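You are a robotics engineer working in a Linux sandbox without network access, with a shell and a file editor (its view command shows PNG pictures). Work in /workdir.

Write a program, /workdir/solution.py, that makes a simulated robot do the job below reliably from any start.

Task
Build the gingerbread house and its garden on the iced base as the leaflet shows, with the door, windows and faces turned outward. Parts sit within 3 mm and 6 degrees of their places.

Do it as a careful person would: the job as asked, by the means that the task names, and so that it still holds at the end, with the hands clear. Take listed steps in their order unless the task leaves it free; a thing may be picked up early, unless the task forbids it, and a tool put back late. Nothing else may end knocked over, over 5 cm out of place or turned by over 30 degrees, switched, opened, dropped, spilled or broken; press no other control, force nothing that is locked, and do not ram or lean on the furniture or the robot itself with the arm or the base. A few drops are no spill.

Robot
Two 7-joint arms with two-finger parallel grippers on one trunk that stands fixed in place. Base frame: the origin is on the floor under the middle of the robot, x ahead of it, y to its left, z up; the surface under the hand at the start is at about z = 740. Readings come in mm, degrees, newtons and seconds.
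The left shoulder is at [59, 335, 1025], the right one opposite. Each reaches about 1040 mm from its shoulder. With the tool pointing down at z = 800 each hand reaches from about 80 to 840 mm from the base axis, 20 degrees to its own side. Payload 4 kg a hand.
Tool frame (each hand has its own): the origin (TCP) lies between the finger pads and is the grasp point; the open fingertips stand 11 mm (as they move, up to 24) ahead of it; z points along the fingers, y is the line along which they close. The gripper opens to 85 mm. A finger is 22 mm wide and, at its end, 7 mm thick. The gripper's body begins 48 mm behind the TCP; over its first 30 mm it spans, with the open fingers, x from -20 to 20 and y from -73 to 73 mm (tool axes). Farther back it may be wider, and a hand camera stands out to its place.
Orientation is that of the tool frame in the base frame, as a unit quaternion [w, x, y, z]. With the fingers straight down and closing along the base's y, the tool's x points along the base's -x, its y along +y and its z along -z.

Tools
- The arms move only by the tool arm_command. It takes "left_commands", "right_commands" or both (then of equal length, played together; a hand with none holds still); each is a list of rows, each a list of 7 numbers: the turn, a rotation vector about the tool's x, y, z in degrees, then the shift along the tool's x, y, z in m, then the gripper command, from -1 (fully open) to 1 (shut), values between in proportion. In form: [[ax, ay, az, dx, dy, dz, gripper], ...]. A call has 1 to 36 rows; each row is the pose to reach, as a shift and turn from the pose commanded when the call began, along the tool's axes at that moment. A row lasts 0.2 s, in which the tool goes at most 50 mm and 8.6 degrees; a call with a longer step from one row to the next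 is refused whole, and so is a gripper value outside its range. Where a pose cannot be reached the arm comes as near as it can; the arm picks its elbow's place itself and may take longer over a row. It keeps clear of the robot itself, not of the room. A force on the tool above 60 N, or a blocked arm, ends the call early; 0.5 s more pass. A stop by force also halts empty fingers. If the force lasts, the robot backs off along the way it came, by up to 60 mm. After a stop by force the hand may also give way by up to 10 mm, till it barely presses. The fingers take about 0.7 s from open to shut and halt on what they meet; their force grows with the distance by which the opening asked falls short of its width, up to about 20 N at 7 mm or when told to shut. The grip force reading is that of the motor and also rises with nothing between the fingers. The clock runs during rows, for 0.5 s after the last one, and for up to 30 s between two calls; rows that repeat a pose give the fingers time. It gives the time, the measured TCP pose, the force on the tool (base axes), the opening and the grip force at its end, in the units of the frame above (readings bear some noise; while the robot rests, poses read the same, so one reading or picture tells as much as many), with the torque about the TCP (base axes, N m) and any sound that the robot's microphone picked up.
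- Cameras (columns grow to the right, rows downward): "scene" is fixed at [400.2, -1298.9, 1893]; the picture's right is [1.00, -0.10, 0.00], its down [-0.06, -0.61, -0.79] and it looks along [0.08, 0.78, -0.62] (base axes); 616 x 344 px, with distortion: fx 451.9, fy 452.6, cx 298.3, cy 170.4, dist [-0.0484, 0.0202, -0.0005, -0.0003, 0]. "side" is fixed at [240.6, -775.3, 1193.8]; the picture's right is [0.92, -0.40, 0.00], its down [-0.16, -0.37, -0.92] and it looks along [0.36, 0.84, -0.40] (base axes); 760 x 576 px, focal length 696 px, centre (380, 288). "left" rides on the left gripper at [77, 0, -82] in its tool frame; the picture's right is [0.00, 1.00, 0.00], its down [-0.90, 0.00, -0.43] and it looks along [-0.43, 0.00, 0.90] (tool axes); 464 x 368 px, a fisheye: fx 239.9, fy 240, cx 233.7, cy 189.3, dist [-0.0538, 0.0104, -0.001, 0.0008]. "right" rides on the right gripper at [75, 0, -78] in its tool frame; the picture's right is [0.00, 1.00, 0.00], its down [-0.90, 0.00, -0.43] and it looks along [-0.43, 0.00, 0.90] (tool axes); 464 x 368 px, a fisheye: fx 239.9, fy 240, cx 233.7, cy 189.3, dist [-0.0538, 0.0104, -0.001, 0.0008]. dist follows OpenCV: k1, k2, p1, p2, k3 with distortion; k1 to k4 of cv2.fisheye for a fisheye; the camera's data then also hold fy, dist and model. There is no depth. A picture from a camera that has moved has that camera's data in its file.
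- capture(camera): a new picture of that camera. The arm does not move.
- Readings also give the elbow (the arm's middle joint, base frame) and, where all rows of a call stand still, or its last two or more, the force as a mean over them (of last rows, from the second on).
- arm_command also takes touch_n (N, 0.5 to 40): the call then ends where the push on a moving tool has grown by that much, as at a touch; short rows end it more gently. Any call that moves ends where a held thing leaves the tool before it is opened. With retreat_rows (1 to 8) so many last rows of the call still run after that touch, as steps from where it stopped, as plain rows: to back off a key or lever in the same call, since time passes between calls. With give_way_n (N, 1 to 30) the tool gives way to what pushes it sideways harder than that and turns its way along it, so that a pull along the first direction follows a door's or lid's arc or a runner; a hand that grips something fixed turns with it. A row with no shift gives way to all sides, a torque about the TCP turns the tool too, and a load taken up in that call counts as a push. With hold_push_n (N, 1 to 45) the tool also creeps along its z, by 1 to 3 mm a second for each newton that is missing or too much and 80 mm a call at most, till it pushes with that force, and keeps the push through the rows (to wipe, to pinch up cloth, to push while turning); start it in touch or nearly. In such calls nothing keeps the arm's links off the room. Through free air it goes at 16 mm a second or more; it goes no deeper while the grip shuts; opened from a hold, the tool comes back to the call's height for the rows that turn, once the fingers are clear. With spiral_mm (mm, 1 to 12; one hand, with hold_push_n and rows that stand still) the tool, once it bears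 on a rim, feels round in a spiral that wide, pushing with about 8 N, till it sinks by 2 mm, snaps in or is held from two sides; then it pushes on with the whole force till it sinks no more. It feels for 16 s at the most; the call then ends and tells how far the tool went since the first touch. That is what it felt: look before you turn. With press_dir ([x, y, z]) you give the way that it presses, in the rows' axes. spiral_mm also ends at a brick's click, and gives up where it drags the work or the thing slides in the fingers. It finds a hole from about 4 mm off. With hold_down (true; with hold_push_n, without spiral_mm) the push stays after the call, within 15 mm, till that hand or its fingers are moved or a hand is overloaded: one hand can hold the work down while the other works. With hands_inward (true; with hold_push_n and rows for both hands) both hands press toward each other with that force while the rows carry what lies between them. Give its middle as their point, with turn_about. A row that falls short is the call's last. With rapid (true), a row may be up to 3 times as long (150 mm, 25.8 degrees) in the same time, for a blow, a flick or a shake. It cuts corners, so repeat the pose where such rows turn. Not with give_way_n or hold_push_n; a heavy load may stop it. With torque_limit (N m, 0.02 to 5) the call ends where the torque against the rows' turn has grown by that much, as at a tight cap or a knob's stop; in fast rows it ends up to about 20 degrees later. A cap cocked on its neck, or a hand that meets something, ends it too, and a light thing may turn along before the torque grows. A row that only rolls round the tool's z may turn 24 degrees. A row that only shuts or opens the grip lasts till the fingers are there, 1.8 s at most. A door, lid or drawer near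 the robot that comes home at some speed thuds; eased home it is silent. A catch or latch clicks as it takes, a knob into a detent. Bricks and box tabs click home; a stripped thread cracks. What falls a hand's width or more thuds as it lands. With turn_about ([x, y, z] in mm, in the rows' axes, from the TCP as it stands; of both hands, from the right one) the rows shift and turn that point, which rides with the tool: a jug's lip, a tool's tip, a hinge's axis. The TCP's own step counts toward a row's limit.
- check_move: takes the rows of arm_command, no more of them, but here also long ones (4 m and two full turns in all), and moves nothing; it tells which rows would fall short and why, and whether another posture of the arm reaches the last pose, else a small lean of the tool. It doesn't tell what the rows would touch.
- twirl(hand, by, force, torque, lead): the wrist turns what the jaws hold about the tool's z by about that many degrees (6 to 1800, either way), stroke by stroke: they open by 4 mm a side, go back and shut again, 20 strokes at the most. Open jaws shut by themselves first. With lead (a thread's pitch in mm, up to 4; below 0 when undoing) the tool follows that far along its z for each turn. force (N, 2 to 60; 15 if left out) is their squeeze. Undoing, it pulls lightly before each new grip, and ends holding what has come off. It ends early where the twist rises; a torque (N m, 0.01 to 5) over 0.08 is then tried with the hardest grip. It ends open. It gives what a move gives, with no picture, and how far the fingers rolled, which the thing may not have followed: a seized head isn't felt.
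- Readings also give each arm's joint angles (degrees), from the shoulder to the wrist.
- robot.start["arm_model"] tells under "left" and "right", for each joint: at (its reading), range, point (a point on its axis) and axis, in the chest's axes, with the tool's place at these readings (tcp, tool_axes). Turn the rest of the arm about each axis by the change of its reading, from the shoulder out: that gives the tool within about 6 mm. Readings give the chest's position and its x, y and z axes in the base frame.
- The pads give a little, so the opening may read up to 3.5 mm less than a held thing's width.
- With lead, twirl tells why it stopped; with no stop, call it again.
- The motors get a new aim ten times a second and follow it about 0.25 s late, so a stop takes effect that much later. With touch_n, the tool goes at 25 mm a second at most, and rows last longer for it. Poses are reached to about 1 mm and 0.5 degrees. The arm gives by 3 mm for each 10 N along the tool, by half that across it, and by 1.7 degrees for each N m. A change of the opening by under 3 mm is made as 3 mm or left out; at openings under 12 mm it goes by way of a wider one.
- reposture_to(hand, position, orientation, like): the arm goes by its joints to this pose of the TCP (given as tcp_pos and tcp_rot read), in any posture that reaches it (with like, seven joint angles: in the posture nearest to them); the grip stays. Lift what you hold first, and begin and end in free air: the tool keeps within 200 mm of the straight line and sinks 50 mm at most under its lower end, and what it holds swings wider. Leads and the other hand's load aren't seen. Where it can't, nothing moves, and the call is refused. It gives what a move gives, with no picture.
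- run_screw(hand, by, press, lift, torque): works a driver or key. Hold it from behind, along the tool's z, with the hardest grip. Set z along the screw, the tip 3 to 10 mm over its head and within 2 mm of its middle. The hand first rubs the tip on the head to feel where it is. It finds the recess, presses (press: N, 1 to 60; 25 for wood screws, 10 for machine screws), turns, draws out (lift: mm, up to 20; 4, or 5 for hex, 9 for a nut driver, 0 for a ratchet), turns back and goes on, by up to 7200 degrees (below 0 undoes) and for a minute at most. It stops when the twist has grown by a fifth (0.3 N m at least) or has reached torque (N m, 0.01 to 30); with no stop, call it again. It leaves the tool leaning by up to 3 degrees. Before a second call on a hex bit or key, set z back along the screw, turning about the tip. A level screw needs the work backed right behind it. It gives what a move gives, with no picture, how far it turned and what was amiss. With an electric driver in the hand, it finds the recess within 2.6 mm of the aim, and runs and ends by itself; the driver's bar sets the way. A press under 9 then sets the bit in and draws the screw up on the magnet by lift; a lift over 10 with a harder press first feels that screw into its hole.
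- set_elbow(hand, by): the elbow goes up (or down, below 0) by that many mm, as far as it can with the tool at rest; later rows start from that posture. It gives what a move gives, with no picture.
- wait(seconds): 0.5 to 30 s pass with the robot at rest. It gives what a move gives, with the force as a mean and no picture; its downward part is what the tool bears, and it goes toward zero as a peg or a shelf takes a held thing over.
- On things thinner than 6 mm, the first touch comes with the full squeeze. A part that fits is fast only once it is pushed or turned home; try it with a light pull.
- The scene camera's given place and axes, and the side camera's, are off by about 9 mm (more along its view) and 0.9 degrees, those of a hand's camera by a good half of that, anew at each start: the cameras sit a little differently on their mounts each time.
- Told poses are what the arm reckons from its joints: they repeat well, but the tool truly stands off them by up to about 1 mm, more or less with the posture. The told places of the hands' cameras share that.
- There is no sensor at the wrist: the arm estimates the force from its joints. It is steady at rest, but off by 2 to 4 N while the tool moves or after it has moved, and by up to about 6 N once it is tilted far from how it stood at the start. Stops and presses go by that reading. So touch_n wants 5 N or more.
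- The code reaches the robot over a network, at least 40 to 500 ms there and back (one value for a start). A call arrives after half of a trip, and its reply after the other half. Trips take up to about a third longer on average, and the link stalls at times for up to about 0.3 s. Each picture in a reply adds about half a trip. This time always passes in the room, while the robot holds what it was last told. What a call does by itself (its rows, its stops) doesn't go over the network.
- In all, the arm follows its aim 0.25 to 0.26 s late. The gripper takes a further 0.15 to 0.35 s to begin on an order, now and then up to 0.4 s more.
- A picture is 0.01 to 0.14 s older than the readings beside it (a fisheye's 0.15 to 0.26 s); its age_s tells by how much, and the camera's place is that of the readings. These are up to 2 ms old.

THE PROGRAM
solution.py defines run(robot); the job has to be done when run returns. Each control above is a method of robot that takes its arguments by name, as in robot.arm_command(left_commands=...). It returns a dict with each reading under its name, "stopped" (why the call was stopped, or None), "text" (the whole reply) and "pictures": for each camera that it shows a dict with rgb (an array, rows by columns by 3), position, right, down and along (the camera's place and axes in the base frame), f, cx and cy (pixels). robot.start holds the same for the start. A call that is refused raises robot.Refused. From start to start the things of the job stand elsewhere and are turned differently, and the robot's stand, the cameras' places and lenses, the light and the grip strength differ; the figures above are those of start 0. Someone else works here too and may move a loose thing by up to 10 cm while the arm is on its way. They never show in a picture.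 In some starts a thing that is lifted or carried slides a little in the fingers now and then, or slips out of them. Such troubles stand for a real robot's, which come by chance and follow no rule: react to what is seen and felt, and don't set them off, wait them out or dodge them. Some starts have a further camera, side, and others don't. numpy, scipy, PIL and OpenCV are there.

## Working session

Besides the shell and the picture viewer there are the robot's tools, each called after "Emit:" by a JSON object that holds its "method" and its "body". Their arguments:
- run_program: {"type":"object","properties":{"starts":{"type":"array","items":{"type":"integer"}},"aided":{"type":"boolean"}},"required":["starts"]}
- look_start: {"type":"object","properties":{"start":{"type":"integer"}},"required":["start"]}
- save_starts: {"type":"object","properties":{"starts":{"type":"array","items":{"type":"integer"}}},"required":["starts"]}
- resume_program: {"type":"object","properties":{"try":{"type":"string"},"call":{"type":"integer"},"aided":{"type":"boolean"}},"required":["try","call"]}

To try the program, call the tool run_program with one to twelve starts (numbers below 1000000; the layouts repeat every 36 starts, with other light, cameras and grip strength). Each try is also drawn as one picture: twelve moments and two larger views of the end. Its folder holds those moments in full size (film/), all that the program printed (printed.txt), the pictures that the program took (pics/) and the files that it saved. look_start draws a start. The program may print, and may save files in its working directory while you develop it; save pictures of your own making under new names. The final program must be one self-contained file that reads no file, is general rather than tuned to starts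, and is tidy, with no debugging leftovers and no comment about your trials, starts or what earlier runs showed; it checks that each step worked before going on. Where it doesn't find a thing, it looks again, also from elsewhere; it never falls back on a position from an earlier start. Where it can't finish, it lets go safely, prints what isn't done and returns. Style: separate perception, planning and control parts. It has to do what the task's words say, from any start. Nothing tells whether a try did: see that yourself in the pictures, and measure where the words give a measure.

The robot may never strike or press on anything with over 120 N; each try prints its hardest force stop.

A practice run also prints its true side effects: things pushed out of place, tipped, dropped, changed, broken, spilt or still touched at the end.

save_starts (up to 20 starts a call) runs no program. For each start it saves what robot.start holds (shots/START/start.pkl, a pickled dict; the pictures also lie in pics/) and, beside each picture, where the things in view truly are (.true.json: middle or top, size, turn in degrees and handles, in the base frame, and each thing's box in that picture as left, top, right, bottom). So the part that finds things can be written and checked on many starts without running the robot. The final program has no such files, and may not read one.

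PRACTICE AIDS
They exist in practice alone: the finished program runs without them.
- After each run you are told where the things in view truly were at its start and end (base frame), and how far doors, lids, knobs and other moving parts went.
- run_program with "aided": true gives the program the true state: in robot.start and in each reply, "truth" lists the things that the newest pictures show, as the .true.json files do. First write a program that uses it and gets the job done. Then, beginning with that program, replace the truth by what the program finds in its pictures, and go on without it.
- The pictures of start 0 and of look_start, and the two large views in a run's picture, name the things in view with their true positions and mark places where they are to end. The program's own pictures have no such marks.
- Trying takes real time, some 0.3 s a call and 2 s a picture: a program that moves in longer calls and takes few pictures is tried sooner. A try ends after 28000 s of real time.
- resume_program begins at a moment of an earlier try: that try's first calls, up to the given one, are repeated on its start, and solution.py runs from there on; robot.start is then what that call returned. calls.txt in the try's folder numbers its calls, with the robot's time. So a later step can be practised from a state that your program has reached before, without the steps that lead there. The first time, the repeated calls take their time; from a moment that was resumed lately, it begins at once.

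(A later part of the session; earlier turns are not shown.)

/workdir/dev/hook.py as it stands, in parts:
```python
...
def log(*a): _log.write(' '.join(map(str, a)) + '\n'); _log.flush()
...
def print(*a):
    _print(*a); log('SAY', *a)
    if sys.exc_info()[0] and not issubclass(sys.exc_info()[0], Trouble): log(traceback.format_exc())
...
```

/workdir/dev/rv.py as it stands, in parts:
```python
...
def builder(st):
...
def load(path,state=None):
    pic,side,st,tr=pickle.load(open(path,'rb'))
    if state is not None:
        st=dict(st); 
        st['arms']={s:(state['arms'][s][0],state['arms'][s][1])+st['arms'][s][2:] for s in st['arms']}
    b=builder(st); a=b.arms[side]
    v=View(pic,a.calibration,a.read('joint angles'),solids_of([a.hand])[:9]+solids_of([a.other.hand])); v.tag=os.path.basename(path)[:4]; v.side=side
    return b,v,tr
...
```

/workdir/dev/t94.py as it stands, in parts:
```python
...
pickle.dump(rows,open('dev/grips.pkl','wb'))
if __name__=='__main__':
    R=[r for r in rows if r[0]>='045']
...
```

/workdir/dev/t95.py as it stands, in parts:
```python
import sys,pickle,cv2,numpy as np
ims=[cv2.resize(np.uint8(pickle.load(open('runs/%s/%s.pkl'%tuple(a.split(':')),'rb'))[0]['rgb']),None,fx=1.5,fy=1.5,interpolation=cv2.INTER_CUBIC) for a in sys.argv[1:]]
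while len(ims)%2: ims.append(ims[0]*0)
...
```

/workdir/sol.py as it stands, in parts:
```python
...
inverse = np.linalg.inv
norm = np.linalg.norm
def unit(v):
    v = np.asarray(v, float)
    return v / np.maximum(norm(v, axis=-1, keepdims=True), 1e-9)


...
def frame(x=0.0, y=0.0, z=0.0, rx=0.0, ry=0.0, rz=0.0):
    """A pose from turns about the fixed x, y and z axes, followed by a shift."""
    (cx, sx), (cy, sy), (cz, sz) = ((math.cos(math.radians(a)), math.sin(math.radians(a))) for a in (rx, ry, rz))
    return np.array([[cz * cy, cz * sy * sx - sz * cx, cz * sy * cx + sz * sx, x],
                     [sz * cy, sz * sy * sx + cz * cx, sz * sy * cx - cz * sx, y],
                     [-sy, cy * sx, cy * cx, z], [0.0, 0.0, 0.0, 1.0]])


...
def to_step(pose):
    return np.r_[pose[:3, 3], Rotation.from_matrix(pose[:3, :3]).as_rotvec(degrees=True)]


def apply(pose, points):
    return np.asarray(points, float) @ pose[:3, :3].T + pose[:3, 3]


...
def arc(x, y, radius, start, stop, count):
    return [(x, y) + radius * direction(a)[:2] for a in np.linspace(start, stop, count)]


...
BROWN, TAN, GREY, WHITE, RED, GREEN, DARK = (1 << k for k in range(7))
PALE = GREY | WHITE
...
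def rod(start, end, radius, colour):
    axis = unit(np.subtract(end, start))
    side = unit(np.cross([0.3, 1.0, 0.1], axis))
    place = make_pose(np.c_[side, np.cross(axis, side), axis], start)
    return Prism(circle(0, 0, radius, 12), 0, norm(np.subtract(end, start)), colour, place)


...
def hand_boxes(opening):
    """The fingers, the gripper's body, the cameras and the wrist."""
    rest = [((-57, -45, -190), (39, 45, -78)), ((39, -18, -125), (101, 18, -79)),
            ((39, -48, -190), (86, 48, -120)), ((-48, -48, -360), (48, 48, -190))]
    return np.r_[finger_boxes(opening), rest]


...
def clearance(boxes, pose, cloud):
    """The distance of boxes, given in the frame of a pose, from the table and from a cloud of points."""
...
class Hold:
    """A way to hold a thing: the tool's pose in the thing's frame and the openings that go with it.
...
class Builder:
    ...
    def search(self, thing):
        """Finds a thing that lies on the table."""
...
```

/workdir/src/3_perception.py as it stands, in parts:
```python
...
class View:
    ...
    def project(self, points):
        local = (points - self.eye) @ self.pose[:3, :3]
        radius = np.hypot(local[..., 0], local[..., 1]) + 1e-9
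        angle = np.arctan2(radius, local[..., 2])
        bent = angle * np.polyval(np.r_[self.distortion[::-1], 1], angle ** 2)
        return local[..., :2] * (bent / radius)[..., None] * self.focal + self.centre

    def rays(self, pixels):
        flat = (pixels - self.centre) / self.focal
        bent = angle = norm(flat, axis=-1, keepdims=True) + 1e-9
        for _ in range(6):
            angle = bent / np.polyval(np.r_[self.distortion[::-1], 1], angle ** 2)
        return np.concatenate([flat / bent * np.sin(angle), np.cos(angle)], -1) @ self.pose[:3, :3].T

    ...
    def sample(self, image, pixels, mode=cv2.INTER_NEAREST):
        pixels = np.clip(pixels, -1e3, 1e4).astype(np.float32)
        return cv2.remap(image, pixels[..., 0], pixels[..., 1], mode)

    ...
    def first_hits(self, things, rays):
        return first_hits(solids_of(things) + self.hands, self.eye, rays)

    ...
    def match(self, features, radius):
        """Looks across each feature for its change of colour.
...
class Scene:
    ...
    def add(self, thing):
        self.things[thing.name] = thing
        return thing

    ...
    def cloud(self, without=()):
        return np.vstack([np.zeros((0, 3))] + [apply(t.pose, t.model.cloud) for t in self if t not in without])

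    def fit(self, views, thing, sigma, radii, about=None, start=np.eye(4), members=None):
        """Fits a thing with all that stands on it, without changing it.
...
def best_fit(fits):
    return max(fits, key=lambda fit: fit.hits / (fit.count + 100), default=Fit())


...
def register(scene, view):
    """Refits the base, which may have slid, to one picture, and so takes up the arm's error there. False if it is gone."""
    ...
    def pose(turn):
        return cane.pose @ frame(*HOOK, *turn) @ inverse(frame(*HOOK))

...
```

```bash
cd /workdir && cat dev/tp.py; cat > dev/t102.py <<'E'
from dev.rv import *
import re
# cane views after release, with true yaw error
T={'080_start144':[10,-14],'080_start155':[12,6,0]}
data=[]
for d in sorted(glob.glob('runs/0[5-8]*_start*')):
    if not os.path.exists(d+'/log.txt'): continue
    views=[]; on=False; k=0; seen=set()
    for l in open(d+'/log.txt'):
        if l.startswith('PICK'): name=' '.join(l.split()[1:3]); on=False; views=[]
        if re.match(r'  grip \d+ \w+ 35 ',l): on=True; views=[]
        if on and l.startswith('  look'): views.append(l.split()[1])
        if 'DONE' in l and ' cane ' in l and views and views[0] not in seen:
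            seen.add(views[0]); m=re.search(r'dyaw (\S+)',l); b=os.path.basename(d)
            y=float(m.group(1)) if m else T[b][k] if b in T else 0.0 if b.startswith('080') else None
            k+=1
            if y is not None and os.path.exists(d+'/'+views[0]+'.pkl'): data.append((d,name,l.split()[1],list(views),y))
pickle.dump(data,open('dev/canes.pkl','wb')); print(len(data),sum(len(x[3]) for x in data))
E
python -m dev.t102; df -h /workdir | tail -1
```

```text
import sol, pickle, time, json
from sol import *
from dev.show import grid, sv, up
from dev.truth import truth, named
np.set_printoptions(precision=2,suppress=True,linewidth=170)
def toolpose(rep,h):
    q=rep[h+'_tcp_rot']; return make_pose(Rotation.from_quat([*q[1:],q[0]]).as_matrix(),rep[h+'_tcp_pos'])
def cals(st): return {h:Calibration(st['arm_model'][h],frame(*st['chest position'])) for h in ('left','right')}
def mkview(pic,rep,h,C): return View(pic,C[h],rep[h+'_joint angles'],solids_of([Thing('h',hand_model(round(rep[h+'_gripper_width'])),toolpose(rep,h))])[:9])
PAL={BROWN:(150,80,20),TAN:(230,200,100),GREY:(120,120,120),WHITE:(255,255,255),RED:(255,0,0),GREEN:(0,200,0),DARK:(0,0,60)}
def labim(v):
    o=np.zeros(v.rgb.shape,np.uint8)
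    for k,c in PAL.items(): o[v.labels==k]=c
    return o
def draw(v,scene,things,S=2,radius=2,im=None):
    im=up(v.rgb.astype(np.uint8),S) if im is None else im
    f=sum((t.model.features.moved(t.pose) for t in things),Features())
    f=v.visible(f,list(dict.fromkeys(list(scene)+list(things))))
    if len(f):
        ok,off,_=v.match(f,radius); uv=(v.project(f.vectors[:,0])+.5)*S-.5
        for p,o,d in zip(uv,ok,off):
            cv2.circle(im,tuple(int(x) for x in np.round(p*16)),14,(0,255,0) if o and abs(d)<1.2 else (255,255,0) if o else (0,80,255),-1,cv2.LINE_AA,4)
    return im
def addrack(scene,name,pose=np.eye(4)):
    r=scene.add(Thing(name,RACK,pose))
    for n,m,l in RACK_CONTENTS[name]: scene.add(Thing(n,m,l,r))
    return r
def rackpose(T,name):
    t=named(T,'window' if name=='wall rack' else 'forked')[0]
    return frame(*t['centre'][:2],758,rz=t['yaw'])@inverse(RACK_CONTENTS[name][0][2])
def truescene(s,level=True):
    T=truth(s); sc=Scene(); b=named(T,'base')[0]
    base=sc.add(Thing('base',BASE,frame(*b['centre'][:2],756,rz=b['yaw'])))
    for n in RACK_CONTENTS: addrack(sc,n,rackpose(T,n))
    for k,r in enumerate(named(T,'roof')): sc.add(Thing('roof%d'%k,ROOF,frame(*r['centre'][:2],740,rz=r['yaw'])))
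    st=named(T,'stick')
    if st and st[0]['centre'][2]<747 and b['tilt']==0: p=frame(*st[0]['centre'],rz=st[0]['yaw']+90)
    else: p=frame(270,0,745,rz=90)
    sc.add(Thing('stick',STICK,p))
    return sc
108 123
/dev/vda        252G  9.7G   72G  12% /
```

```bash
cd /workdir && cat > dev/t103.py <<'E'
from dev.rv import *
data=pickle.load(open('dev/canes.pkl','rb')); out=[]
for d,name,which,views,y in data:
    for tag in views:
        try: b,v,tr=load('%s/%s.pkl'%(d,tag))
        except Exception as e: print(d,e); continue
        cane=b.scene[name]; place=[p for p in b.steps[-1] if p.name.startswith(which)][0]; goal=place.poses[0]
        cane.parent,cane.local=b.base,goal
        register(b.scene,v)
        eye=apply(inverse(cane.pose),v.eye)-(14,0,55)
        res=[]
        for starts in ([0],[-12,0,12]):
            fits=[b.scene.fit([v],cane,(0.5,0.5,0.2,2.5,2.5,6 if len(starts)==1 else 12),(12,6,3,2) if len(starts)==1 else (5,3,2,2),None,cane.pose@frame(ry=5*(len(starts)>1),rz=s)@inverse(cane.pose)) for s in starts]
            f=best_fit(fits); e=to_step(inverse(cane.pose)@f.change@cane.pose); res.append((e[5],f.hits,f.count,e[3]))
        out.append((d,tag,name,which,y,eye,res))
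        print(os.path.basename(d).replace('_start',':'),tag,which[0],'eye',eye.round().astype(int),'true',y,*['| %.1f %d/%d rx %.1f'%r for r in res])
pickle.dump(out,open('dev/canes2.pkl','wb'))
E
python -m dev.t103 | awk '{print}' | cut -c1-120
```

```text
050:44 v327 l eye [-10 150 101] true -1.5 | -7.9 75/94 rx -1.3 | -8.9 76/94 rx -1.5
050:44 v375 r eye [   4 -149  101] true -7.5 | -5.5 66/95 rx 3.2 | -6.5 67/95 rx 2.9
050:61 v308 l eye [ -8 153 101] true -0.8 | -2.5 74/95 rx -1.1 | -3.8 76/96 rx -1.2
050:61 v333 r eye [   2 -153  100] true -6.8 | -4.3 69/96 rx 0.7 | -6.2 70/96 rx 0.3
051:76 v332 l eye [-58 119 135] true 0.3 | -2.4 62/77 rx -0.7 | -2.8 63/77 rx -0.7
051:76 v356 r eye [  62 -121  131] true 0.3 | 0.2 54/79 rx -0.3 | -0.2 55/79 rx -0.3
051:78 v297 l eye [ -1 163 103] true 3.3 | 0.6 79/98 rx 0.9 | 0.5 79/98 rx 1.0
051:78 v322 r eye [   0 -165  102] true -1.7 | 0.7 80/98 rx 0.1 | 0.8 80/98 rx 0.2
051:80 v278 l eye [-15 157  96] true 0.3 | -4.1 78/95 rx -2.4 | -3.3 78/94 rx -2.3
051:80 v302 r eye [   9 -156   96] true 0.3 | 1.7 72/98 rx 1.0 | 1.9 72/97 rx 1.0
051:83 v310 l eye [-15 160 102] true 2.4 | -0.7 76/94 rx -1.9 | -1.5 76/94 rx -2.0
051:83 v335 r eye [  12 -159  102] true -0.6 | -0.9 70/97 rx 0.5 | -0.6 71/96 rx 0.6
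051:98 v305 l eye [  4  94 152] true 0.1 | 0.0 52/70 rx 0.9 | 0.2 52/70 rx 0.9
051:98 v329 r eye [ -23 -104  145] true -0.9 | 0.6 59/71 rx -0.0 | 0.6 59/71 rx -0.0
056:108 v485 l eye [-22 144 125] true 1.7 | -3.0 73/86 rx -0.6 | -3.4 72/85 rx -0.7
056:108 v510 r eye [  26 -148  121] true -0.3 | 0.6 65/97 rx -0.6 | -0.0 66/96 rx -0.7
056:110 v372 l eye [ 19 160 103] true 0.5 | -2.6 77/96 rx -1.2 | -3.3 78/97 rx -1.3
056:110 v397 r eye [ -23 -162  102] true 0.5 | 4.3 78/98 rx 1.9 | 5.3 82/96 rx 2.0
056:111 v290 l eye [-76  96 121] true 1.9 | -0.7 43/63 rx -0.7 | -0.6 46/64 rx -0.5
056:111 v315 r eye [ 78 -96 116] true -0.1 | -1.6 59/74 rx -1.2 | -2.1 59/73 rx -1.3
056:112 v311 l eye [-76 133 102] true 1.7 | -1.9 64/74 rx -1.1 | -1.9 65/75 rx -0.9
056:112 v342 r eye [  26 -141  109] true 0.7 | 0.1 61/96 rx 1.3 | 0.2 62/96 rx 1.4
056:113 v290 l eye [  6 161 111] true -0.1 | -3.7 81/97 rx -2.3 | -4.3 81/97 rx -2.4
056:113 v334 r eye [ -11 -162  110] true -0.1 | 3.0 8/98 rx -7.1 | 7.8 6/97 rx -2.7
056:113 v336 r eye [  95 -123  114] true -0.1 | -1.9 5/71 rx 5.7 | 21.5 10/95 rx -1.7
056:113 v338 r eye [  7 -96 202] true -0.1 | -0.0 0/62 rx 0.0 | -12.0 0/62 rx 0.5
056:114 v307 l eye [ -1 156 103] true 4.4 | 0.8 79/97 rx -1.1 | 0.2 79/97 rx -1.1
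056:114 v333 r eye [   1 -156  104] true 0.4 | 1.1 77/96 rx 0.3 | 0.9 78/97 rx 0.3
056:115 v312 l eye [ 19 146  94] true 5.2 | 2.6 66/96 rx -1.0 | 2.9 68/96 rx -0.9
056:115 v337 r eye [ -23 -147   92] true -0.8 | 3.4 70/96 rx 1.4 | 2.6 70/97 rx 1.3
056:116 v302 l eye [-19 163 107] true -3.6 | -8.1 73/93 rx -0.6 | -8.5 74/93 rx -0.7
056:116 v333 r eye [  14 -162  107] true 0.4 | 1.1 68/98 rx 2.2 | 0.2 70/97 rx 1.9
056:118 v311 l eye [ 21 157 105] true 3.4 | 1.3 77/96 rx 0.3 | 1.0 76/96 rx 0.4
056:118 v338 r eye [ -36 -157  103] true -0.6 | 3.4 74/96 rx 2.8 | 4.3 77/97 rx 2.8
056:119 v341 l eye [-19 149 103] true 0.7 | -4.3 69/93 rx -2.1 | -5.3 69/93 rx -2.1
056:119 v357 r eye [  15 -149  104] true 1.7 | 2.9 66/97 rx 1.7 | 4.2 70/97 rx 2.0
059:109 v310 l eye [ -5 158 113] true -1.1 | -4.2 77/97 rx -1.4 | -4.4 77/97 rx -1.4
059:109 v336 r eye [   1 -157  114] true -0.1 | 2.0 69/96 rx 1.4 | 1.7 71/96 rx 1.4
059:117 v323 l eye [-102   92  136] true 0.7 | -1.8 41/57 rx -0.8 | -1.9 43/57 rx -0.5
059:117 v348 r eye [ 10 -97 161] true -0.3 | 0.1 51/67 rx -0.1 | 0.0 50/67 rx -0.1
059:121 v332 l eye [-63 115 131] true 0.1 | -2.1 51/70 rx -2.4 | -2.1 51/69 rx -2.4
059:121 v358 r eye [  65 -117  127] true 0.8 | 1.8 52/79 rx 0.1 | 1.6 54/79 rx 0.1
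059:122 v313 l eye [ 35 146 116] true 0.6 | 0.1 66/95 rx 0.7 | -0.7 66/95 rx 0.6
059:122 v338 r eye [ -35 -145  119] true -1.4 | 0.4 68/95 rx 0.1 | 1.3 70/95 rx 0.2
059:123 v293 l eye [ -6 154 105] true -5.8 | -8.3 81/97 rx -1.7 | -9.1 82/97 rx -1.9
059:123 v318 r eye [   1 -153  105] true -6.8 | -4.0 68/97 rx 2.4 | -5.7 69/97 rx 2.0
059:124 v295 l eye [ -6 153 103] true -0.7 | -3.8 76/96 rx -1.1 | -4.5 76/96 rx -1.1
059:124 v320 r eye [   3 -154  101] true 1.3 | 1.2 68/97 rx 1.4 | 1.0 69/97 rx 1.4
059:128 v431 l eye [-70 142 106] true 0.5 | -2.3 62/76 rx -2.3 | -2.1 64/78 rx -2.1
059:128 v456 r eye [  11 -154  107] true -0.5 | 3.0 74/97 rx 1.5 | 1.5 74/98 rx 1.1
059:129 v294 l eye [ 22 155 103] true -0.8 | -2.8 70/97 rx -0.9 | -1.6 72/96 rx -0.7
059:129 v320 r eye [ -25 -155  104] true -0.8 | 3.1 69/97 rx 2.5 | 3.6 71/97 rx 2.6
061:108 v467 l eye [ 33  26 180] true 0.4 | 1.4 31/52 rx 0.6 | 2.6 31/51 rx 0.8
061:112 v409 l eye [ -4  30 207] true 1.4 | 0.6 38/49 rx 1.6 | -0.9 40/49 rx 1.2
061:112 v434 r eye [  2 -31 207] true 0.3 | -2.4 37/47 rx -1.9 | -2.6 37/47 rx -2.0
061:123 v299 l eye [ 25  24 172] true -1.5 | 0.6 35/46 rx 0.2 | 3.4 34/45 rx 0.7
061:123 v324 r eye [-13 -53 168] true -0.4 | 1.0 36/56 rx -0.9 | 0.4 43/63 rx -0.9
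061:126 v317 l eye [ 29  34 171] true 1.7 | 2.4 37/52 rx -0.8 | 3.2 37/51 rx -0.5
061:126 v342 r eye [ 14 -10 175] true -2.2 | -2.7 34/48 rx -1.4 | -3.7 34/48 rx -1.6
061:127 v309 l eye [ -5  35 218] true 0.1 | -3.0 43/52 rx -0.7 | -2.9 44/52 rx -0.6
061:127 v323 l eye [ -4  35 217] true 3.1 | -0.4 37/51 rx -0.5 | -3.2 40/51 rx -1.1
061:127 v348 r eye [ 58 -23 172] true -2.9 | 2.0 31/50 rx -3.0 | 0.6 32/51 rx -3.4
061:128 v435 l eye [ 24  30 174] true 1.1 | 1.2 39/55 rx 1.5 | 1.1 40/55 rx 1.5
061:128 v460 r eye [  3 -34 213] true -0.9 | -1.0 33/48 rx 0.1 | -1.7 36/48 rx -0.0
063:108 v445 l eye [ 27  29 179] true 0.9 | 0.9 33/51 rx 1.0 | 3.3 34/52 rx 1.7
063:108 v470 r eye [ 35 -44 176] true 0.9 | 0.1 42/58 rx -1.9 | 0.1 44/58 rx -1.9
063:125 v531 l eye [  6  42 169] true 0.5 | 2.7 41/57 rx 1.3 | 2.4 41/57 rx 1.3
063:125 v556 r eye [  1 -31 209] true -0.5 | -1.3 39/48 rx -1.3 | -1.3 39/48 rx -1.2
063:131 v338 l eye [ 21  40 182] true 6.4 | 3.8 34/48 rx -1.6 | 3.4 35/47 rx -1.6
063:131 v340 l eye [-90  16 210] true 6.4 | 3.8 53/68 rx -1.5 | 4.1 53/68 rx -1.4
063:131 v342 l eye [ -1 150 127] true 6.4 | 4.8 63/90 rx -1.5 | 4.8 64/90 rx -1.4
063:131 v359 l eye [ 25  39 169] true 3.3 | 2.3 32/51 rx -2.7 | 4.3 32/45 rx -2.1
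063:131 v385 r eye [ 26 -30 183] true 1.3 | -0.6 34/45 rx 0.5 | -4.6 34/45 rx -0.5
063:132 v305 l eye [  8  44 173] true 0.5 | 2.3 41/58 rx 1.4 | 2.3 41/58 rx 1.4
063:132 v330 r eye [ 13 -44 172] true 0.6 | -3.9 40/57 rx -1.0 | -2.4 43/58 rx -0.6
063:132 v332 r eye [ 36  61 204] true 0.6 | 8.5 37/69 rx 1.7 | 11.1 37/68 rx 2.3
063:132 v334 r eye [-116   16  188] true 0.6 | 3.4 41/70 rx -1.0 | -3.9 50/65 rx -1.2
063:133 v344 l eye [ 22  32 172] true 0.5 | 2.3 34/52 rx 0.6 | 3.6 37/55 rx 1.0
063:133 v370 r eye [-10 -59 168] true -0.4 | 1.3 42/61 rx 0.1 | 1.2 41/60 rx 0.1
063:134 v345 l eye [ 21  37 171] true -0.6 | 2.1 40/58 rx 2.0 | 2.3 41/57 rx 2.1
063:134 v370 r eye [ 14 -39 172] true -0.6 | -3.4 40/57 rx -2.1 | -3.9 40/58 rx -2.2
071:136 v350 l eye [-22  56 167] true 0.1 | -1.0 45/55 rx -0.3 | -1.1 46/55 rx -0.3
071:136 v376 r eye [-23 -52 168] true 0.2 | 0.3 44/56 rx 0.7 | 0.3 46/55 rx 0.7
071:137 v316 l eye [ 27   9 188] true -0.4 | 1.5 30/46 rx -0.7 | 14.3 32/50 rx 2.3
071:137 v333 r eye [ 16 -35 187] true -1.4 | 0.4 36/55 rx -3.3 | -1.5 38/57 rx -3.7
071:138 v303 l eye [ 31  42 183] true 0.5 | -0.8 36/55 rx -0.6 | 0.0 39/57 rx -0.4
071:138 v329 r eye [ -9 -40 224] true 0.5 | -0.8 31/49 rx -0.6 | 4.7 34/51 rx 0.6
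071:140 v330 l eye [ 24   9 174] true -0.3 | -0.0 31/48 rx 0.5 | 8.1 34/49 rx 2.5
071:140 v356 r eye [  7 -40 173] true 0.8 | 0.1 32/44 rx 0.9 | -0.7 33/46 rx 0.7
071:143 v348 l eye [ 30  30 171] true 0.8 | 4.9 35/56 rx 2.3 | -2.7 33/51 rx 0.5
071:143 v350 l eye [-82  14 200] true 0.8 | -3.8 45/61 rx 0.7 | -3.3 47/62 rx 0.7
071:143 v353 l eye [ 39 -87 193] true 0.8 | -1.8 42/65 rx 0.8 | -2.1 44/65 rx 0.7
071:143 v378 r eye [-30 -64 165] true 0.8 | 1.5 48/61 rx -0.4 | 1.3 47/61 rx -0.4
080:144 v432 l eye [ 22  33 173] true 10 | -9.3 40/59 rx 2.1 | -14.0 40/56 rx 1.1
080:144 v434 l eye [-68 -25 205] true 10 | 1.4 45/72 rx 2.0 | -5.3 47/70 rx 1.7
080:144 v459 r eye [ 38 -41 169] true -14 | 5.4 39/58 rx -0.1 | 8.7 43/59 rx 0.6
080:144 v461 r eye [-73 -23 203] true -14 | 7.1 41/64 rx 0.4 | 6.4 45/66 rx 0.4
080:144 v463 r eye [-11  65 166] true -14 | 1.0 44/67 rx -0.4 | 2.9 41/67 rx 0.1
080:145 v335 l eye [ -7  53 169] true 0.0 | -1.5 40/52 rx -0.9 | 1.4 39/52 rx -0.2
080:145 v361 r eye [ 21 -39 171] true 0.0 | -2.0 41/58 rx -1.1 | -1.9 41/58 rx -1.2
080:146 v319 l eye [ 32  23 169] true 0.0 | 1.9 33/48 rx -1.0 | 8.7 33/48 rx 0.5
080:146 v344 r eye [ -3 -30 209] true 0.0 | -2.1 37/51 rx 0.3 | -4.6 38/51 rx -0.3
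080:147 v313 l eye [ 23  30 165] true 0.0 | 0.6 32/53 rx 0.1 | 2.9 34/55 rx 0.8
080:147 v338 r eye [  8 -37 165] true 0.0 | -1.9 42/53 rx -1.8 | -2.2 42/53 rx -1.8
080:149 v315 l eye [ 33  34 166] true 0.0 | 0.2 34/54 rx -0.7 | -0.2 35/53 rx -0.7
080:149 v341 r eye [ 43 -22 166] true 0.0 | 2.6 33/54 rx 0.3 | 3.4 34/54 rx 0.5
080:150 v323 l eye [ 13  57 178] true 0.0 | 1.7 41/59 rx -0.9 | 2.1 42/59 rx -0.7
080:150 v348 r eye [ 26 -27 182] true 0.0 | -2.6 36/46 rx 0.0 | -5.0 34/45 rx -0.4
080:151 v306 l eye [ -2  54 173] true 0.0 | 0.5 41/57 rx -0.3 | 0.2 42/54 rx -0.4
080:151 v331 r eye [ 21 -38 176] true 0.0 | 0.8 34/48 rx 0.7 | -1.1 37/51 rx 0.2
080:152 v376 l eye [ 26  33 168] true 0.0 | 1.1 33/51 rx -0.1 | 4.8 37/54 rx 0.8
080:152 v401 r eye [ -9 -40 169] true 0.0 | 2.9 37/49 rx 0.1 | 0.3 39/52 rx -0.5
080:153 v364 l eye [ 18  38 178] true 0.0 | 0.9 42/57 rx 1.3 | 0.9 42/57 rx 1.4
080:153 v390 r eye [ 17 -38 179] true 0.0 | -3.8 37/57 rx -1.8 | -6.2 37/57 rx -2.3
080:153 v392 r eye [-89  -1 206] true 0.0 | 1.6 51/64 rx -1.2 | 1.6 51/64 rx -1.3
080:154 v334 l eye [ 25   5 183] true 0.0 | 0.5 31/46 rx -0.7 | 0.8 31/46 rx -0.6
080:154 v359 r eye [ 11 -44 181] true 0.0 | -2.3 33/46 rx 1.1 | -6.1 33/51 rx 0.1
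080:155 v331 l eye [-23  67 171] true 12 | 9.4 49/62 rx 2.1 | 10.4 47/62 rx 2.4
080:155 v333 l eye [ 42 -30 214] true 12 | 8.3 36/55 rx 2.1 | 11.7 35/52 rx 2.7
080:155 v335 l eye [ 70 130 170] true 12 | 11.9 49/68 rx 2.6 | 14.0 52/68 rx 3.2
080:155 v353 l eye [ 23   5 179] true 6 | 5.6 35/46 rx 1.6 | 7.5 36/46 rx 1.9
080:155 v355 l eye [-88  36 199] true 6 | 2.8 38/54 rx 0.8 | 3.7 39/53 rx 1.0
080:155 v381 r eye [ 14 -14 182] true 0 | -2.1 35/48 rx -0.5 | -1.7 35/48 rx -0.4
```

```bash
cd /workdir && sed -i "s/\[10,-14\]/[-14,10]/" dev/t102.py && python -m dev.t102 && cat > dev/t104.py <<'E'
from dev.rv import *
data=pickle.load(open('dev/canes.pkl','rb')); out=[]
for d,name,which,views,y in data:
    for tag in views:
        b,v,tr=load('%s/%s.pkl'%(d,tag))
        cane=b.scene[name]; place=[p for p in b.steps[-1] if p.name.startswith(which)][0]; goal=place.poses[0]
        cane.parent,cane.local=b.base,goal
        register(b.scene,v)
        v.calibration=None; v.hands=[]
        out.append((os.path.basename(d).replace('_start',':'),tag,which,y,cane.pose,v))
pickle.dump(out,open('dev/canes3.pkl','wb'))
E
python -m dev.t104; cat > dev/t105.py <<'E'
from dev.rv import *
D=pickle.load(open('dev/canes3.pkl','rb')); ims=[]
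for run,tag,which,y,pose,v in D[-62::2][:30]:
    g=np.stack(np.meshgrid(np.arange(-12,40,0.25),np.arange(-22,22,0.25)),-1); g=np.concatenate([g,np.full(g.shape[:2]+(1,),55.)],-1)
    im=v.sample(v.rgb,v.project(apply(pose,g)),cv2.INTER_CUBIC).clip(0,255).astype(np.uint8)
    cv2.putText(im,'%s %s %s'%(run,which[0],y),(2,12),0,0.45,(0,255,255)); cv2.line(im,(0,88),(20,88),(0,0,255)); cv2.line(im,(190,88),(208,88),(0,0,255)); ims.append(im)
cv2.imwrite('v/a.png',np.vstack([np.hstack(ims[i:i+6]) for i in range(0,30,6)])[...,::-1])
E
python -m dev.t105
```

```text
108 123
```

View /workdir/v/a.png

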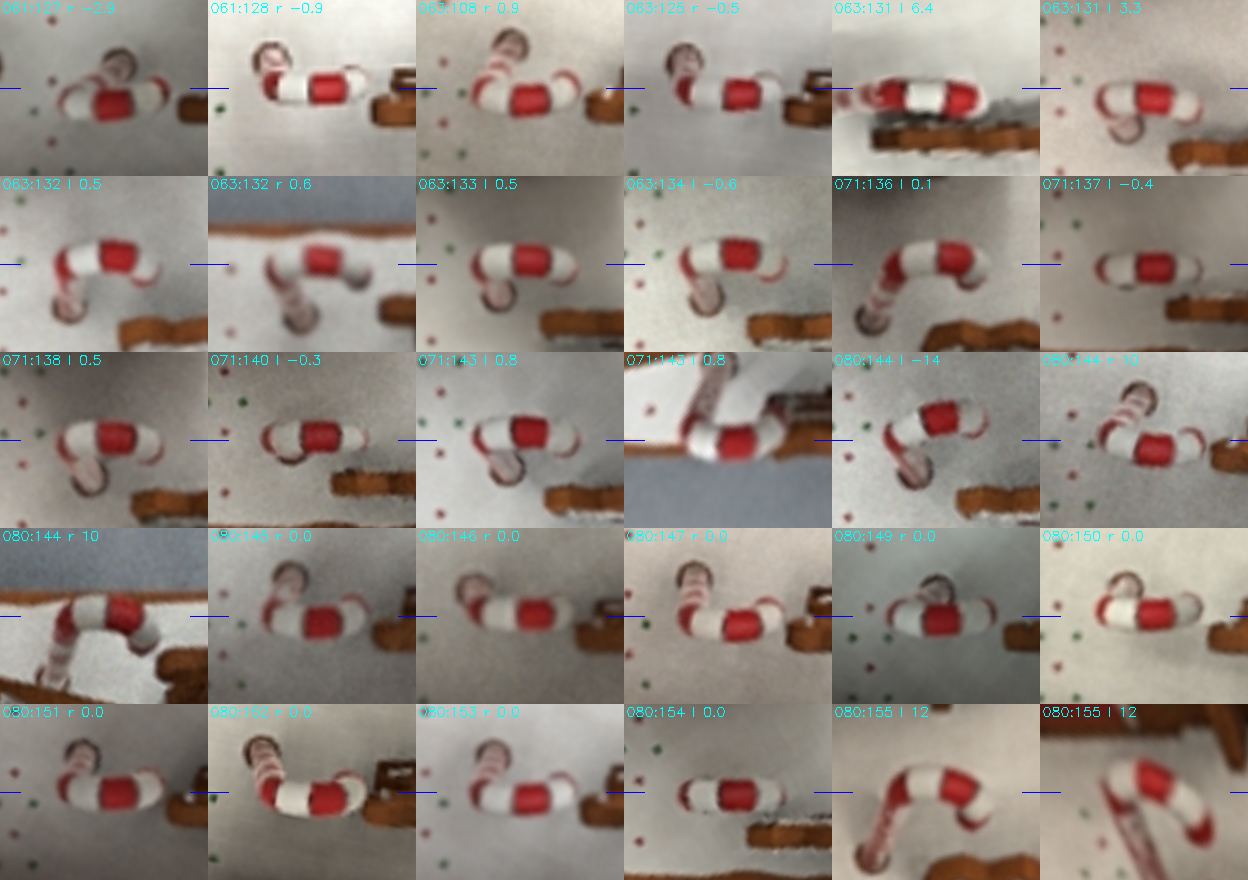

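```bash
cd /workdir && cat > dev/t106.py <<'E'
from dev.rv import *
import sys
from scipy.optimize import minimize
D=pickle.load(open('dev/canes3.pkl','rb'))
def hook_model(R=10.7,r=3.9,cap=2.5,cx=10,cz=50):
    path=[(x,0,z) for x,z in [(0,-10),(0,cz)]+arc(cx,cz,R,160,-20,10)]
    path.append(np.array(path[-1])+unit(np.subtract(path[-1],path[-2]))*cap)
    colours=[RED|PALE]+[RED,RED,PALE,PALE]*2+[RED]*3
    return [rod(a,b,r,c) for a,b,c in zip(path,path[1:],colours)]
def measure_hook(views,pose,rods,w=0.5):
    ev=[]
    for view in views:
        c=view.project(apply(pose,(15,0,52))); s=view.focal[0]/norm(view.eye-apply(pose,(15,0,52)))
        pixels=c+np.mgrid[-26:26:0.5,-26:26:0.5].reshape(2,-1).T*s
        red,green,blue=view.sample(view.rgb,pixels[None],cv2.INTER_LINEAR)[0].T
        q=np.maximum(red-green-2*np.abs(green-blue)*0.5,0)/(red+green+1)
        q=np.clip(q/np.percentile(q,99.3),0,1)
        keep=cv2.dilate(np.uint8(q>0.3).reshape(104,104),np.ones((15,15))).ravel()>0
        ev.append((view,view.rays(pixels[keep]),q[keep]))
    def P(t): return pose@frame(t[3],t[4],0,rz=t[0])@frame(z=-6)@frame(rx=t[1],ry=5+t[2])@frame(z=6)
    def cost(t):
        p=P(t); return -sum((q-0.45)@(first_hits([(r,p) for r in rods],v.eye,rays)[1]==RED) for v,rays,q in ev)+w*(t[1]**2+t[2]**2)+w*8*(t[3]**2+t[4]**2)
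    starts=sorted(([y,rx,0,0,0] for y in range(-24,25,8) for rx in (-3,0,3)),key=cost)
    r=minimize(cost,starts[0],method='Nelder-Mead',options=dict(initial_simplex=starts[0]+np.r_[np.zeros((1,5)),np.diag([5,1.5,1.5,.5,.5])],xatol=0.1,fatol=0.3))
    return r.x,-r.fun,r.nfev
if __name__=='__main__':
    rods=hook_model(); E=[]
    for run,tag,which,y,pose,v in D[int(sys.argv[1])::2]:
        t0=time.time(); x,f,n=measure_hook([v],pose,rods); eye=apply(inverse(pose),v.eye)-(14,0,55)
        print(run,tag,which[0],eye.round().astype(int),'true',y,'err %.1f'%(x[0]-y),x[1:].round(1),'%.0f'%f,n,'%.1f'%(time.time()-t0),flush=True)
E
python -m dev.t106 0 > /tmp/a0 & python -m dev.t106 1 > /tmp/a1; wait; sort /tmp/a0 /tmp/a1 | cut -c1-100
```

```text
050:44 v327 l [-10 150 101] true -1.5 err -6.2 [-1.2 -0.9 -0.   0.2] 105 105 3.6
050:44 v375 r [   4 -149  101] true -7.5 err 4.9 [ 3.3 -0.4  0.1  0.3] 138 97 4.5
050:61 v308 l [ -8 153 101] true -0.8 err -6.8 [-2.2 -0.8 -0.1  0.3] 128 83 2.9
050:61 v333 r [   2 -153  100] true -6.8 err 5.8 [ 1.  -0.3  0.   0.1] 166 112 4.8
051:76 v332 l [-58 119 135] true 0.3 err -29.5 [-0.1 -3.1  0.5  0.8] 8 121 2.7
051:76 v356 r [  62 -121  131] true 0.3 err 3.7 [ 0.2  0.3 -0.3  0.1] 55 71 2.7
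051:78 v297 l [ -1 163 103] true 3.3 err -8.8 [-1.  -1.4  0.6  0.5] 150 117 4.0
051:78 v322 r [   0 -165  102] true -1.7 err 6.4 [ 1.1 -0.4 -0.5 -0. ] 167 83 3.2
051:80 v278 l [-15 157  96] true 0.3 err -3.3 [-1.2 -0.5 -0.1  0.8] 136 69 2.4
051:80 v302 r [   9 -156   96] true 0.3 err 0.8 [ 0.5 -0.8 -0.1  0.2] 171 88 4.5
051:83 v310 l [-15 160 102] true 2.4 err -10.3 [-2.8 -1.  -0.2  0.5] 140 93 3.0
051:83 v335 r [  12 -159  102] true -0.6 err 0.4 [ 0.7 -0.6  0.   0.2] 161 104 4.3
051:98 v305 l [  4  94 152] true 0.1 err -2.1 [ 0.4 -0.5  0.3  0.1] 101 81 2.6
051:98 v329 r [ -23 -104  145] true -0.9 err 1.9 [-0.1 -0.6  0.2  0.3] 109 77 2.4
056:108 v485 l [-22 144 125] true 1.7 err -3.5 [ 0.  -0.7  0.2  0.2] 121 95 3.4
056:108 v510 r [  26 -148  121] true -0.3 err 5.0 [ 0.3 -0.6  0.2  0.2] 118 118 4.2
056:110 v372 l [ 19 160 103] true 0.5 err -3.0 [ 0.1 -1.1 -0.1  0.3] 169 97 4.1
056:110 v397 r [ -23 -162  102] true 0.5 err -1.2 [ 0.2  0.1 -0.1  0.2] 202 72 3.1
056:111 v290 l [-76  96 121] true 1.9 err -3.4 [-0.7 -1.6  0.2  0.5] 117 102 3.2
056:111 v315 r [ 78 -96 116] true -0.1 err 2.5 [-0.2 -0.  -0.1  0.3] 104 79 3.6
056:112 v311 l [-76 133 102] true 1.7 err -3.8 [-0.8 -0.7 -0.2  0.5] 110 105 3.5
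056:112 v342 r [  26 -141  109] true 0.7 err 4.1 [ 2.7 -0.5  0.2  0.2] 122 105 4.1
056:113 v290 l [  6 161 111] true -0.1 err 0.8 [-0.3 -0.6 -0.1  0.4] 147 99 3.9
056:113 v334 r [ -11 -162  110] true -0.1 err 17.2 [-1.3 -5.6 -1.6  0.3] 21 142 4.4
056:113 v336 r [  95 -123  114] true -0.1 err 41.3 [-7.2  2.3  0.   1.1] 102 143 4.2
056:113 v338 r [  7 -96 202] true -0.1 err -15.9 [0. 0. 0. 0.] -0 1000 12.2
056:114 v307 l [ -1 156 103] true 4.4 err -10.9 [-3.1 -0.7 -0.2  0.5] 170 100 3.6
056:114 v333 r [   1 -156  104] true 0.4 err 1.3 [ 0.7 -0.5 -0.   0. ] 167 91 3.3
056:115 v312 l [ 19 146  94] true 5.2 err -1.8 [-0.1 -2.4 -0.2  0.7] 151 90 3.7
056:115 v337 r [ -23 -147   92] true -0.8 err -0.1 [-0.1 -1.   0.   0.5] 177 79 2.8
056:116 v302 l [-19 163 107] true -3.6 err -5.9 [-0.9 -0.6  0.1  0.2] 104 99 3.0
056:116 v333 r [  14 -162  107] true 0.4 err 4.5 [ 2.3 -0.4  0.1  0.3] 139 106 4.9
056:118 v311 l [ 21 157 105] true 3.4 err -8.5 [-1.3 -1.2  0.4  0.8] 157 115 5.7
056:118 v338 r [ -36 -157  103] true -0.6 err -4.1 [-0.2  0.2  0.  -0.1] 157 96 3.9
056:119 v341 l [-19 149 103] true 0.7 err -6.6 [-2.3 -0.4 -0.1  0.2] 94 87 2.9
056:119 v357 r [  15 -149  104] true 1.7 err 0.2 [ 1.3 -0.3 -0.3  0.1] 104 84 3.3
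059:109 v310 l [ -5 158 113] true -1.1 err -7.8 [-2.2 -0.9  0.2  0.2] 129 86 3.6
059:109 v336 r [   1 -157  114] true -0.1 err 0.5 [ 0.5 -0.6 -0.   0.2] 158 110 4.8
059:117 v323 l [-102   92  136] true 0.7 err -4.0 [-0.5 -1.5 -0.1  0.7] 46 96 2.0
059:117 v348 r [ 10 -97 161] true -0.3 err 1.9 [ 0.4 -0.4 -0.   0.1] 4 73 1.8
059:121 v332 l [-63 115 131] true 0.1 err -0.2 [-1.  -1.  -0.   0.4] 105 105 3.0
059:121 v358 r [  65 -117  127] true 0.8 err 2.1 [0.3 0.4 0.  0. ] 113 89 3.3
059:122 v313 l [ 35 146 116] true 0.6 err -5.4 [-0.3 -0.4  0.3  0.3] 102 110 4.7
059:122 v338 r [ -35 -145  119] true -1.4 err 2.9 [ 0.2 -1.1  0.1  0.3] 94 71 3.2
059:123 v293 l [ -6 154 105] true -5.8 err -9.4 [-2.5 -0.7 -0.1  0.4] 129 85 3.0
059:123 v318 r [   1 -153  105] true -6.8 err 1.0 [ 1.1 -2.9 -0.8 -0.1] 142 129 5.7
059:124 v295 l [ -6 153 103] true -0.7 err 0.2 [-0.1 -0.8 -0.   0.4] 104 94 3.9
059:124 v320 r [   3 -154  101] true 1.3 err -1.4 [ 0.6 -0.8 -0.   0.2] 156 103 4.6
059:128 v431 l [-70 142 106] true 0.5 err 0.9 [-1.1 -1.1  0.   0.3] 141 99 3.5
059:128 v456 r [  11 -154  107] true -0.5 err 2.4 [ 0.7 -0.7 -0.2  0.3] 154 78 3.3
059:129 v294 l [ 22 155 103] true -0.8 err -2.6 [-0.5 -0.6 -0.1  0.6] 109 95 4.8
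059:129 v320 r [ -25 -155  104] true -0.8 err 0.6 [ 0.8 -1.7 -0.   0.3] 143 81 3.5
061:108 v467 l [ 33  26 180] true 0.4 err 1.6 [ 0.5 -0.7 -0.1  0.1] 69 98 1.7
061:112 v409 l [ -4  30 207] true 1.4 err -3.3 [ 0.6 -0.7  0.1  0.2] 76 79 1.2
061:112 v434 r [  2 -31 207] true 0.3 err 6.2 [ 0.5 -0.8  0.2  0.1] 80 76 1.4
061:123 v299 l [ 25  24 172] true -1.5 err 1.7 [-0.1 -0.7  0.1  0.1] 86 97 1.4
061:123 v324 r [-13 -53 168] true -0.4 err 3.6 [ 0.  -0.8 -0.   0.3] 69 75 2.0
061:126 v317 l [ 29  34 171] true 1.7 err 6.1 [ 0.4 -0.6  0.3  0. ] 74 80 1.2
061:126 v342 r [ 14 -10 175] true -2.2 err 4.1 [ 0.1 -0.3  0.   0.2] 67 84 1.5
061:127 v309 l [ -5  35 218] true 0.1 err -0.6 [ 0.1 -0.4  0.   0.2] 68 82 1.4
061:127 v323 l [ -4  35 217] true 3.1 err -1.6 [-0.  -0.7  0.1  0.2] 87 82 1.6
061:127 v348 r [ 58 -23 172] true -2.9 err 3.1 [-2.5  0.1 -0.1  0.2] 61 79 1.3
061:128 v435 l [ 24  30 174] true 1.1 err 4.8 [ 2.7 -1.   0.1  0.3] 96 112 2.0
061:128 v460 r [  3 -34 213] true -0.9 err 0.9 [ 0.4 -0.3  0.1  0.1] 87 77 1.3
063:108 v445 l [ 27  29 179] true 0.9 err -0.9 [ 0.6 -0.6  0.1  0. ] 76 91 1.4
063:108 v470 r [ 35 -44 176] true 0.9 err 5.9 [ 0.2 -0.3 -0.   0.3] 74 80 1.4
063:125 v531 l [  6  42 169] true 0.5 err -1.3 [ 0.2 -0.4  0.1  0.1] 91 110 1.9
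063:125 v556 r [  1 -31 209] true -0.5 err 2.6 [-0.1 -0.6  0.   0.3] 94 79 1.5
063:131 v338 l [ 21  40 182] true 6.4 err 2.2 [ 0.1 -0.1  0.   0.2] 97 86 1.4
063:131 v340 l [-90  16 210] true 6.4 err -0.0 [-0.8 -0.5  0.1  0.4] 119 92 1.8
063:131 v342 l [ -1 150 127] true 6.4 err -7.7 [-2.9 -0.2 -0.1  0.3] 121 92 3.2
063:131 v359 l [ 25  39 169] true 3.3 err -1.0 [-2.6 -0.5 -0.1  0.1] 81 76 1.4
063:131 v385 r [ 26 -30 183] true 1.3 err -2.5 [ 0.7 -0.5  0.2  0.2] 89 93 1.6
063:132 v305 l [  8  44 173] true 0.5 err -2.4 [ 0.1 -0.7  0.4  0.1] 72 78 1.4
063:132 v330 r [ 13 -44 172] true 0.6 err -0.8 [ 0.5 -0.7 -0.   0.2] 75 89 1.5
063:132 v332 r [ 36  61 204] true 0.6 err 1.8 [ 0.2 -0.5  0.1  0.1] 50 90 1.5
063:132 v334 r [-116   16  188] true 0.6 err -3.0 [-0.6 -1.5 -0.2  0.7] 63 103 2.6
063:133 v344 l [ 22  32 172] true 0.5 err 1.0 [ 0.4 -0.3 -0.   0.1] 87 87 1.5
063:133 v370 r [-10 -59 168] true -0.4 err 1.9 [ 0.4 -0.6  0.   0.2] 64 71 1.3
063:134 v345 l [ 21  37 171] true -0.6 err 8.5 [ 3.  -0.6 -0.   0.2] 61 112 1.7
063:134 v370 r [ 14 -39 172] true -0.6 err -5.1 [-2.4 -0.7  0.   0.1] 78 87 1.3
071:136 v350 l [-22  56 167] true 0.1 err -1.3 [ 0.  -0.3 -0.1  0.4] 81 87 1.6
071:136 v376 r [-23 -52 168] true 0.2 err 1.9 [ 0.9 -0.9 -0.   0. ] 84 107 2.0
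071:137 v316 l [ 27   9 188] true -0.4 err 16.1 [ 3.2 -0.9  0.1  0.2] 79 74 1.1
071:137 v333 r [ 16 -35 187] true -1.4 err 2.2 [-2.5 -0.4  0.   0.2] 67 81 1.1
071:138 v303 l [ 31  42 183] true 0.5 err 1.1 [ 0.1 -0.1 -0.   0.3] 93 84 1.2
071:138 v329 r [ -9 -40 224] true 0.5 err 2.1 [ 0.4 -0.6 -0.1  0.2] 62 80 1.3
071:140 v330 l [ 24   9 174] true -0.3 err -0.2 [ 0.5 -1.1  0.3  0.1] 93 74 1.1
071:140 v356 r [  7 -40 173] true 0.8 err -2.5 [ 0.5 -0.6  0.3  0.1] 93 95 1.8
071:143 v348 l [ 30  30 171] true 0.8 err 6.8 [ 3.  -0.8  0.1  0.4] 70 94 1.1
071:143 v350 l [-82  14 200] true 0.8 err -3.2 [ 0.3 -0.7 -0.1 -0. ] 104 93 1.6
071:143 v353 l [ 39 -87 193] true 0.8 err 0.2 [ 1.9 -0.7  0.4  0.7] 40 125 1.9
071:143 v378 r [-30 -64 165] true 0.8 err 1.5 [ 0.  -0.3  0.1  0.1] 94 99 1.9
080:144 v432 l [ 22  33 173] true -14 err 0.7 [ 0.5 -1.1 -0.   0.2] 79 89 1.3
080:144 v434 l [-68 -25 205] true -14 err 4.5 [ 0.7 -1.3 -0.2  0.2] 117 96 1.8
080:144 v459 r [ 38 -41 169] true 10 err 6.4 [ 3.4 -0.3 -0.1  0.3] 60 67 1.0
080:144 v461 r [-73 -23 203] true 10 err -1.9 [ 0.6 -0.   0.2 -0. ] 111 87 1.5
080:144 v463 r [-11  65 166] true 10 err -15.3 [-2.1  0.1  0.  -0.2] 84 91 1.6
080:145 v335 l [ -7  53 169] true 0.0 err 1.8 [-0.1 -0.4  0.2  0.1] 98 100 1.7
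080:145 v361 r [ 21 -39 171] true 0.0 err 0.4 [ 0.1 -0.9  0.1  0.3] 72 95 1.6
080:146 v319 l [ 32  23 169] true 0.0 err 7.1 [0.4 0.1 0.2 0.1] 103 69 0.7
080:146 v344 r [ -3 -30 209] true 0.0 err 8.6 [ 3.2 -1.   0.2  0.3] 61 94 1.5
080:147 v313 l [ 23  30 165] true 0.0 err 1.6 [ 0.3 -0.3  0.   0. ] 94 76 1.1
080:147 v338 r [  8 -37 165] true 0.0 err -6.7 [-2.5 -0.7  0.   0.3] 88 90 1.4
080:149 v315 l [ 33  34 166] true 0.0 err 2.1 [-0.2 -0.4  0.1  0.2] 90 88 1.2
080:149 v341 r [ 43 -22 166] true 0.0 err 2.3 [ 0.5 -0.8 -0.2  0.1] 93 82 0.8
080:150 v323 l [ 13  57 178] true 0.0 err 5.4 [ 0.2 -1.   0.3  0.4] 78 94 1.5
080:150 v348 r [ 26 -27 182] true 0.0 err 7.5 [ 3.  -0.6 -0.   0.4] 65 83 1.1
080:151 v306 l [ -2  54 173] true 0.0 err 1.5 [-0.  -0.6  0.   0.3] 105 88 1.4
080:151 v331 r [ 21 -38 176] true 0.0 err -1.1 [ 0.5 -0.1  0.2  0.2] 82 74 1.0
080:152 v376 l [ 26  33 168] true 0.0 err 1.3 [-0.  -0.7  0.1  0.1] 99 83 1.5
080:152 v401 r [ -9 -40 169] true 0.0 err 1.2 [-0.1 -0.4 -0.   0.2] 101 65 1.1
080:153 v364 l [ 18  38 178] true 0.0 err -0.5 [ 0.8 -0.7 -0.   0.2] 77 69 1.2
080:153 v390 r [ 17 -38 179] true 0.0 err 0.1 [ 0.  -0.8  0.1  0.4] 74 77 1.2
080:153 v392 r [-89  -1 206] true 0.0 err 4.3 [-0.5 -2.   0.2  0.6] 94 100 2.1
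080:154 v334 l [ 25   5 183] true 0.0 err 1.3 [ 0.1 -0.9  0.1  0.4] 87 91 1.0
080:154 v359 r [ 11 -44 181] true 0.0 err -6.3 [ 0.3 -0.4  0.1  0. ] 94 98 1.7
080:155 v331 l [-23  67 171] true 12 err -9.8 [-0.   0.5  0.  -0.1] 77 83 1.5
080:155 v333 l [ 42 -30 214] true 12 err -11.5 [0.1 0.2 0.3 0. ] 81 68 0.9
080:155 v335 l [ 70 130 170] true 12 err -9.3 [-0.1  0.4  0.3 -0.3] 30 103 2.4
080:155 v353 l [ 23   5 179] true 6 err -4.4 [ 0.4 -0.3  0.   0.1] 94 79 1.4
080:155 v355 l [-88  36 199] true 6 err -6.8 [ 0.5 -0.6  0.1  0.2] 124 96 2.0
080:155 v381 r [ 14 -14 182] true 0 err 1.2 [ 0.5 -0.2 -0.2  0.1] 82 74 1.0
```

```bash
cd /workdir && cat > dev/t107.py <<'E'
from dev.rv import *
b=builder(pickle.load(open('runs/080_start145/end.pkl','rb')))
for place in b.steps[-1]:
    cane=b.scene[b.filled[place.name]]; cloud=b.scene.cloud(without=[cane]); goal=b.base.pose@place.poses[0]
    print(place.name)
    for x,z in ((10,58),(14,58),(18,56),(22,54),(26,52)):
      for flip in (0,180):
        row=[]
        for tilt in (-12,0,12,24,35,45,55):
            h=Hold(frame(x,0,z,ry=tilt)@frame(rz=flip),8,7.8,6,5,0)
            row.append(min(clearance(hand_boxes(h.loose),goal@frame(z=r)@h.tool,cloud) for r in (1,10,20)))
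        print(x,z,flip,np.round(row,1))
E
python -m dev.t107
```

```text
right cane
10 58 0 [0. 0. 0. 0. 0. 0. 0.]
10 58 180 [0. 0. 0. 0. 0. 0. 0.]
14 58 0 [0. 0. 0. 0. 0. 0. 0.]
14 58 180 [0. 0. 0. 0. 0. 0. 0.]
18 56 0 [0. 0. 0. 0. 0. 0. 0.]
18 56 180 [0. 0. 0. 0. 0. 0. 0.]
22 54 0 [0. 0. 0. 0. 0. 0. 0.]
22 54 180 [0. 0. 0. 0. 0. 0. 0.]
26 52 0 [0. 0. 0. 0. 0. 0. 0.]
26 52 180 [0. 0. 0. 0. 0. 0. 0.]
left cane
10 58 0 [0.  0.  0.  0.  2.5 2.6 0. ]
10 58 180 [0.  0.  0.  0.  2.5 2.6 0. ]
14 58 0 [0.  0.  0.  1.4 4.8 4.8 2.2]
14 58 180 [0.  0.  0.  1.4 4.8 4.8 2.2]
18 56 0 [0.  0.  0.  2.5 6.1 6.2 2.9]
18 56 180 [0.  0.  0.  2.5 6.1 6.2 2.9]
22 54 0 [0.  0.  0.  3.4 6.8 6.6 3.5]
22 54 180 [0.  0.  0.  3.4 6.8 6.6 3.5]
26 52 0 [0.  0.  0.  4.4 7.6 5.8 4.6]
26 52 180 [0.  0.  0.  4.4 7.6 5.8 4.6]
```

```bash
cd /workdir && cat > dev/t108.py <<'E'
from dev.rv import *
import re
data=pickle.load(open('dev/canes.pkl','rb')); out=[]
for d,name,which,views,y in data:
    L=[l for l in open(d+'/log.txt')]
    k=[i for i,l in enumerate(L) if l.startswith('  look '+views[0])][0]
    tags=[l.split()[1] for l in L[:k] if l.startswith('  look')][-2:]
    ent=[]
    for tag in tags:
        b,v,tr=load('%s/%s.pkl'%(d,tag)); cane=b.scene[name]; arm=b.arms[v.side]
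        if arm.load is not cane: break
        register(b.scene,v)
        things={t.name:t.pose for t in b.scene}
        ent.append((v,arm.pose,cane.pose,things,arm.opening))
    if len(ent)==2: out.append((os.path.basename(d).replace('_start',':'),tags,name,which,y,ent))
pickle.dump(out,open('dev/canes4.pkl','wb')); print(len(out))
ims=[]
for run,tags,name,which,y,ent in [o for o in out if abs(o[4])>3][-12:]+out[-20:-8]:
    v,tool,pose,_,_=ent[0]
    c=v.project(apply(tool,(0,0,22))).round().astype(int)
    im=cv2.resize(np.uint8(v.rgb[c[1]-50:c[1]+35,c[0]-42:c[0]+42]),None,fx=2.5,fy=2.5,interpolation=cv2.INTER_CUBIC)
    cv2.putText(im,'%s %s %s'%(run,which[0],y),(2,12),0,0.45,(0,255,255)); ims.append(im)
cv2.imwrite('v/a.png',np.vstack([np.hstack(ims[i:i+6]) for i in range(0,24,6)])[...,::-1])
E
python -m dev.t108
```

```text
107
```

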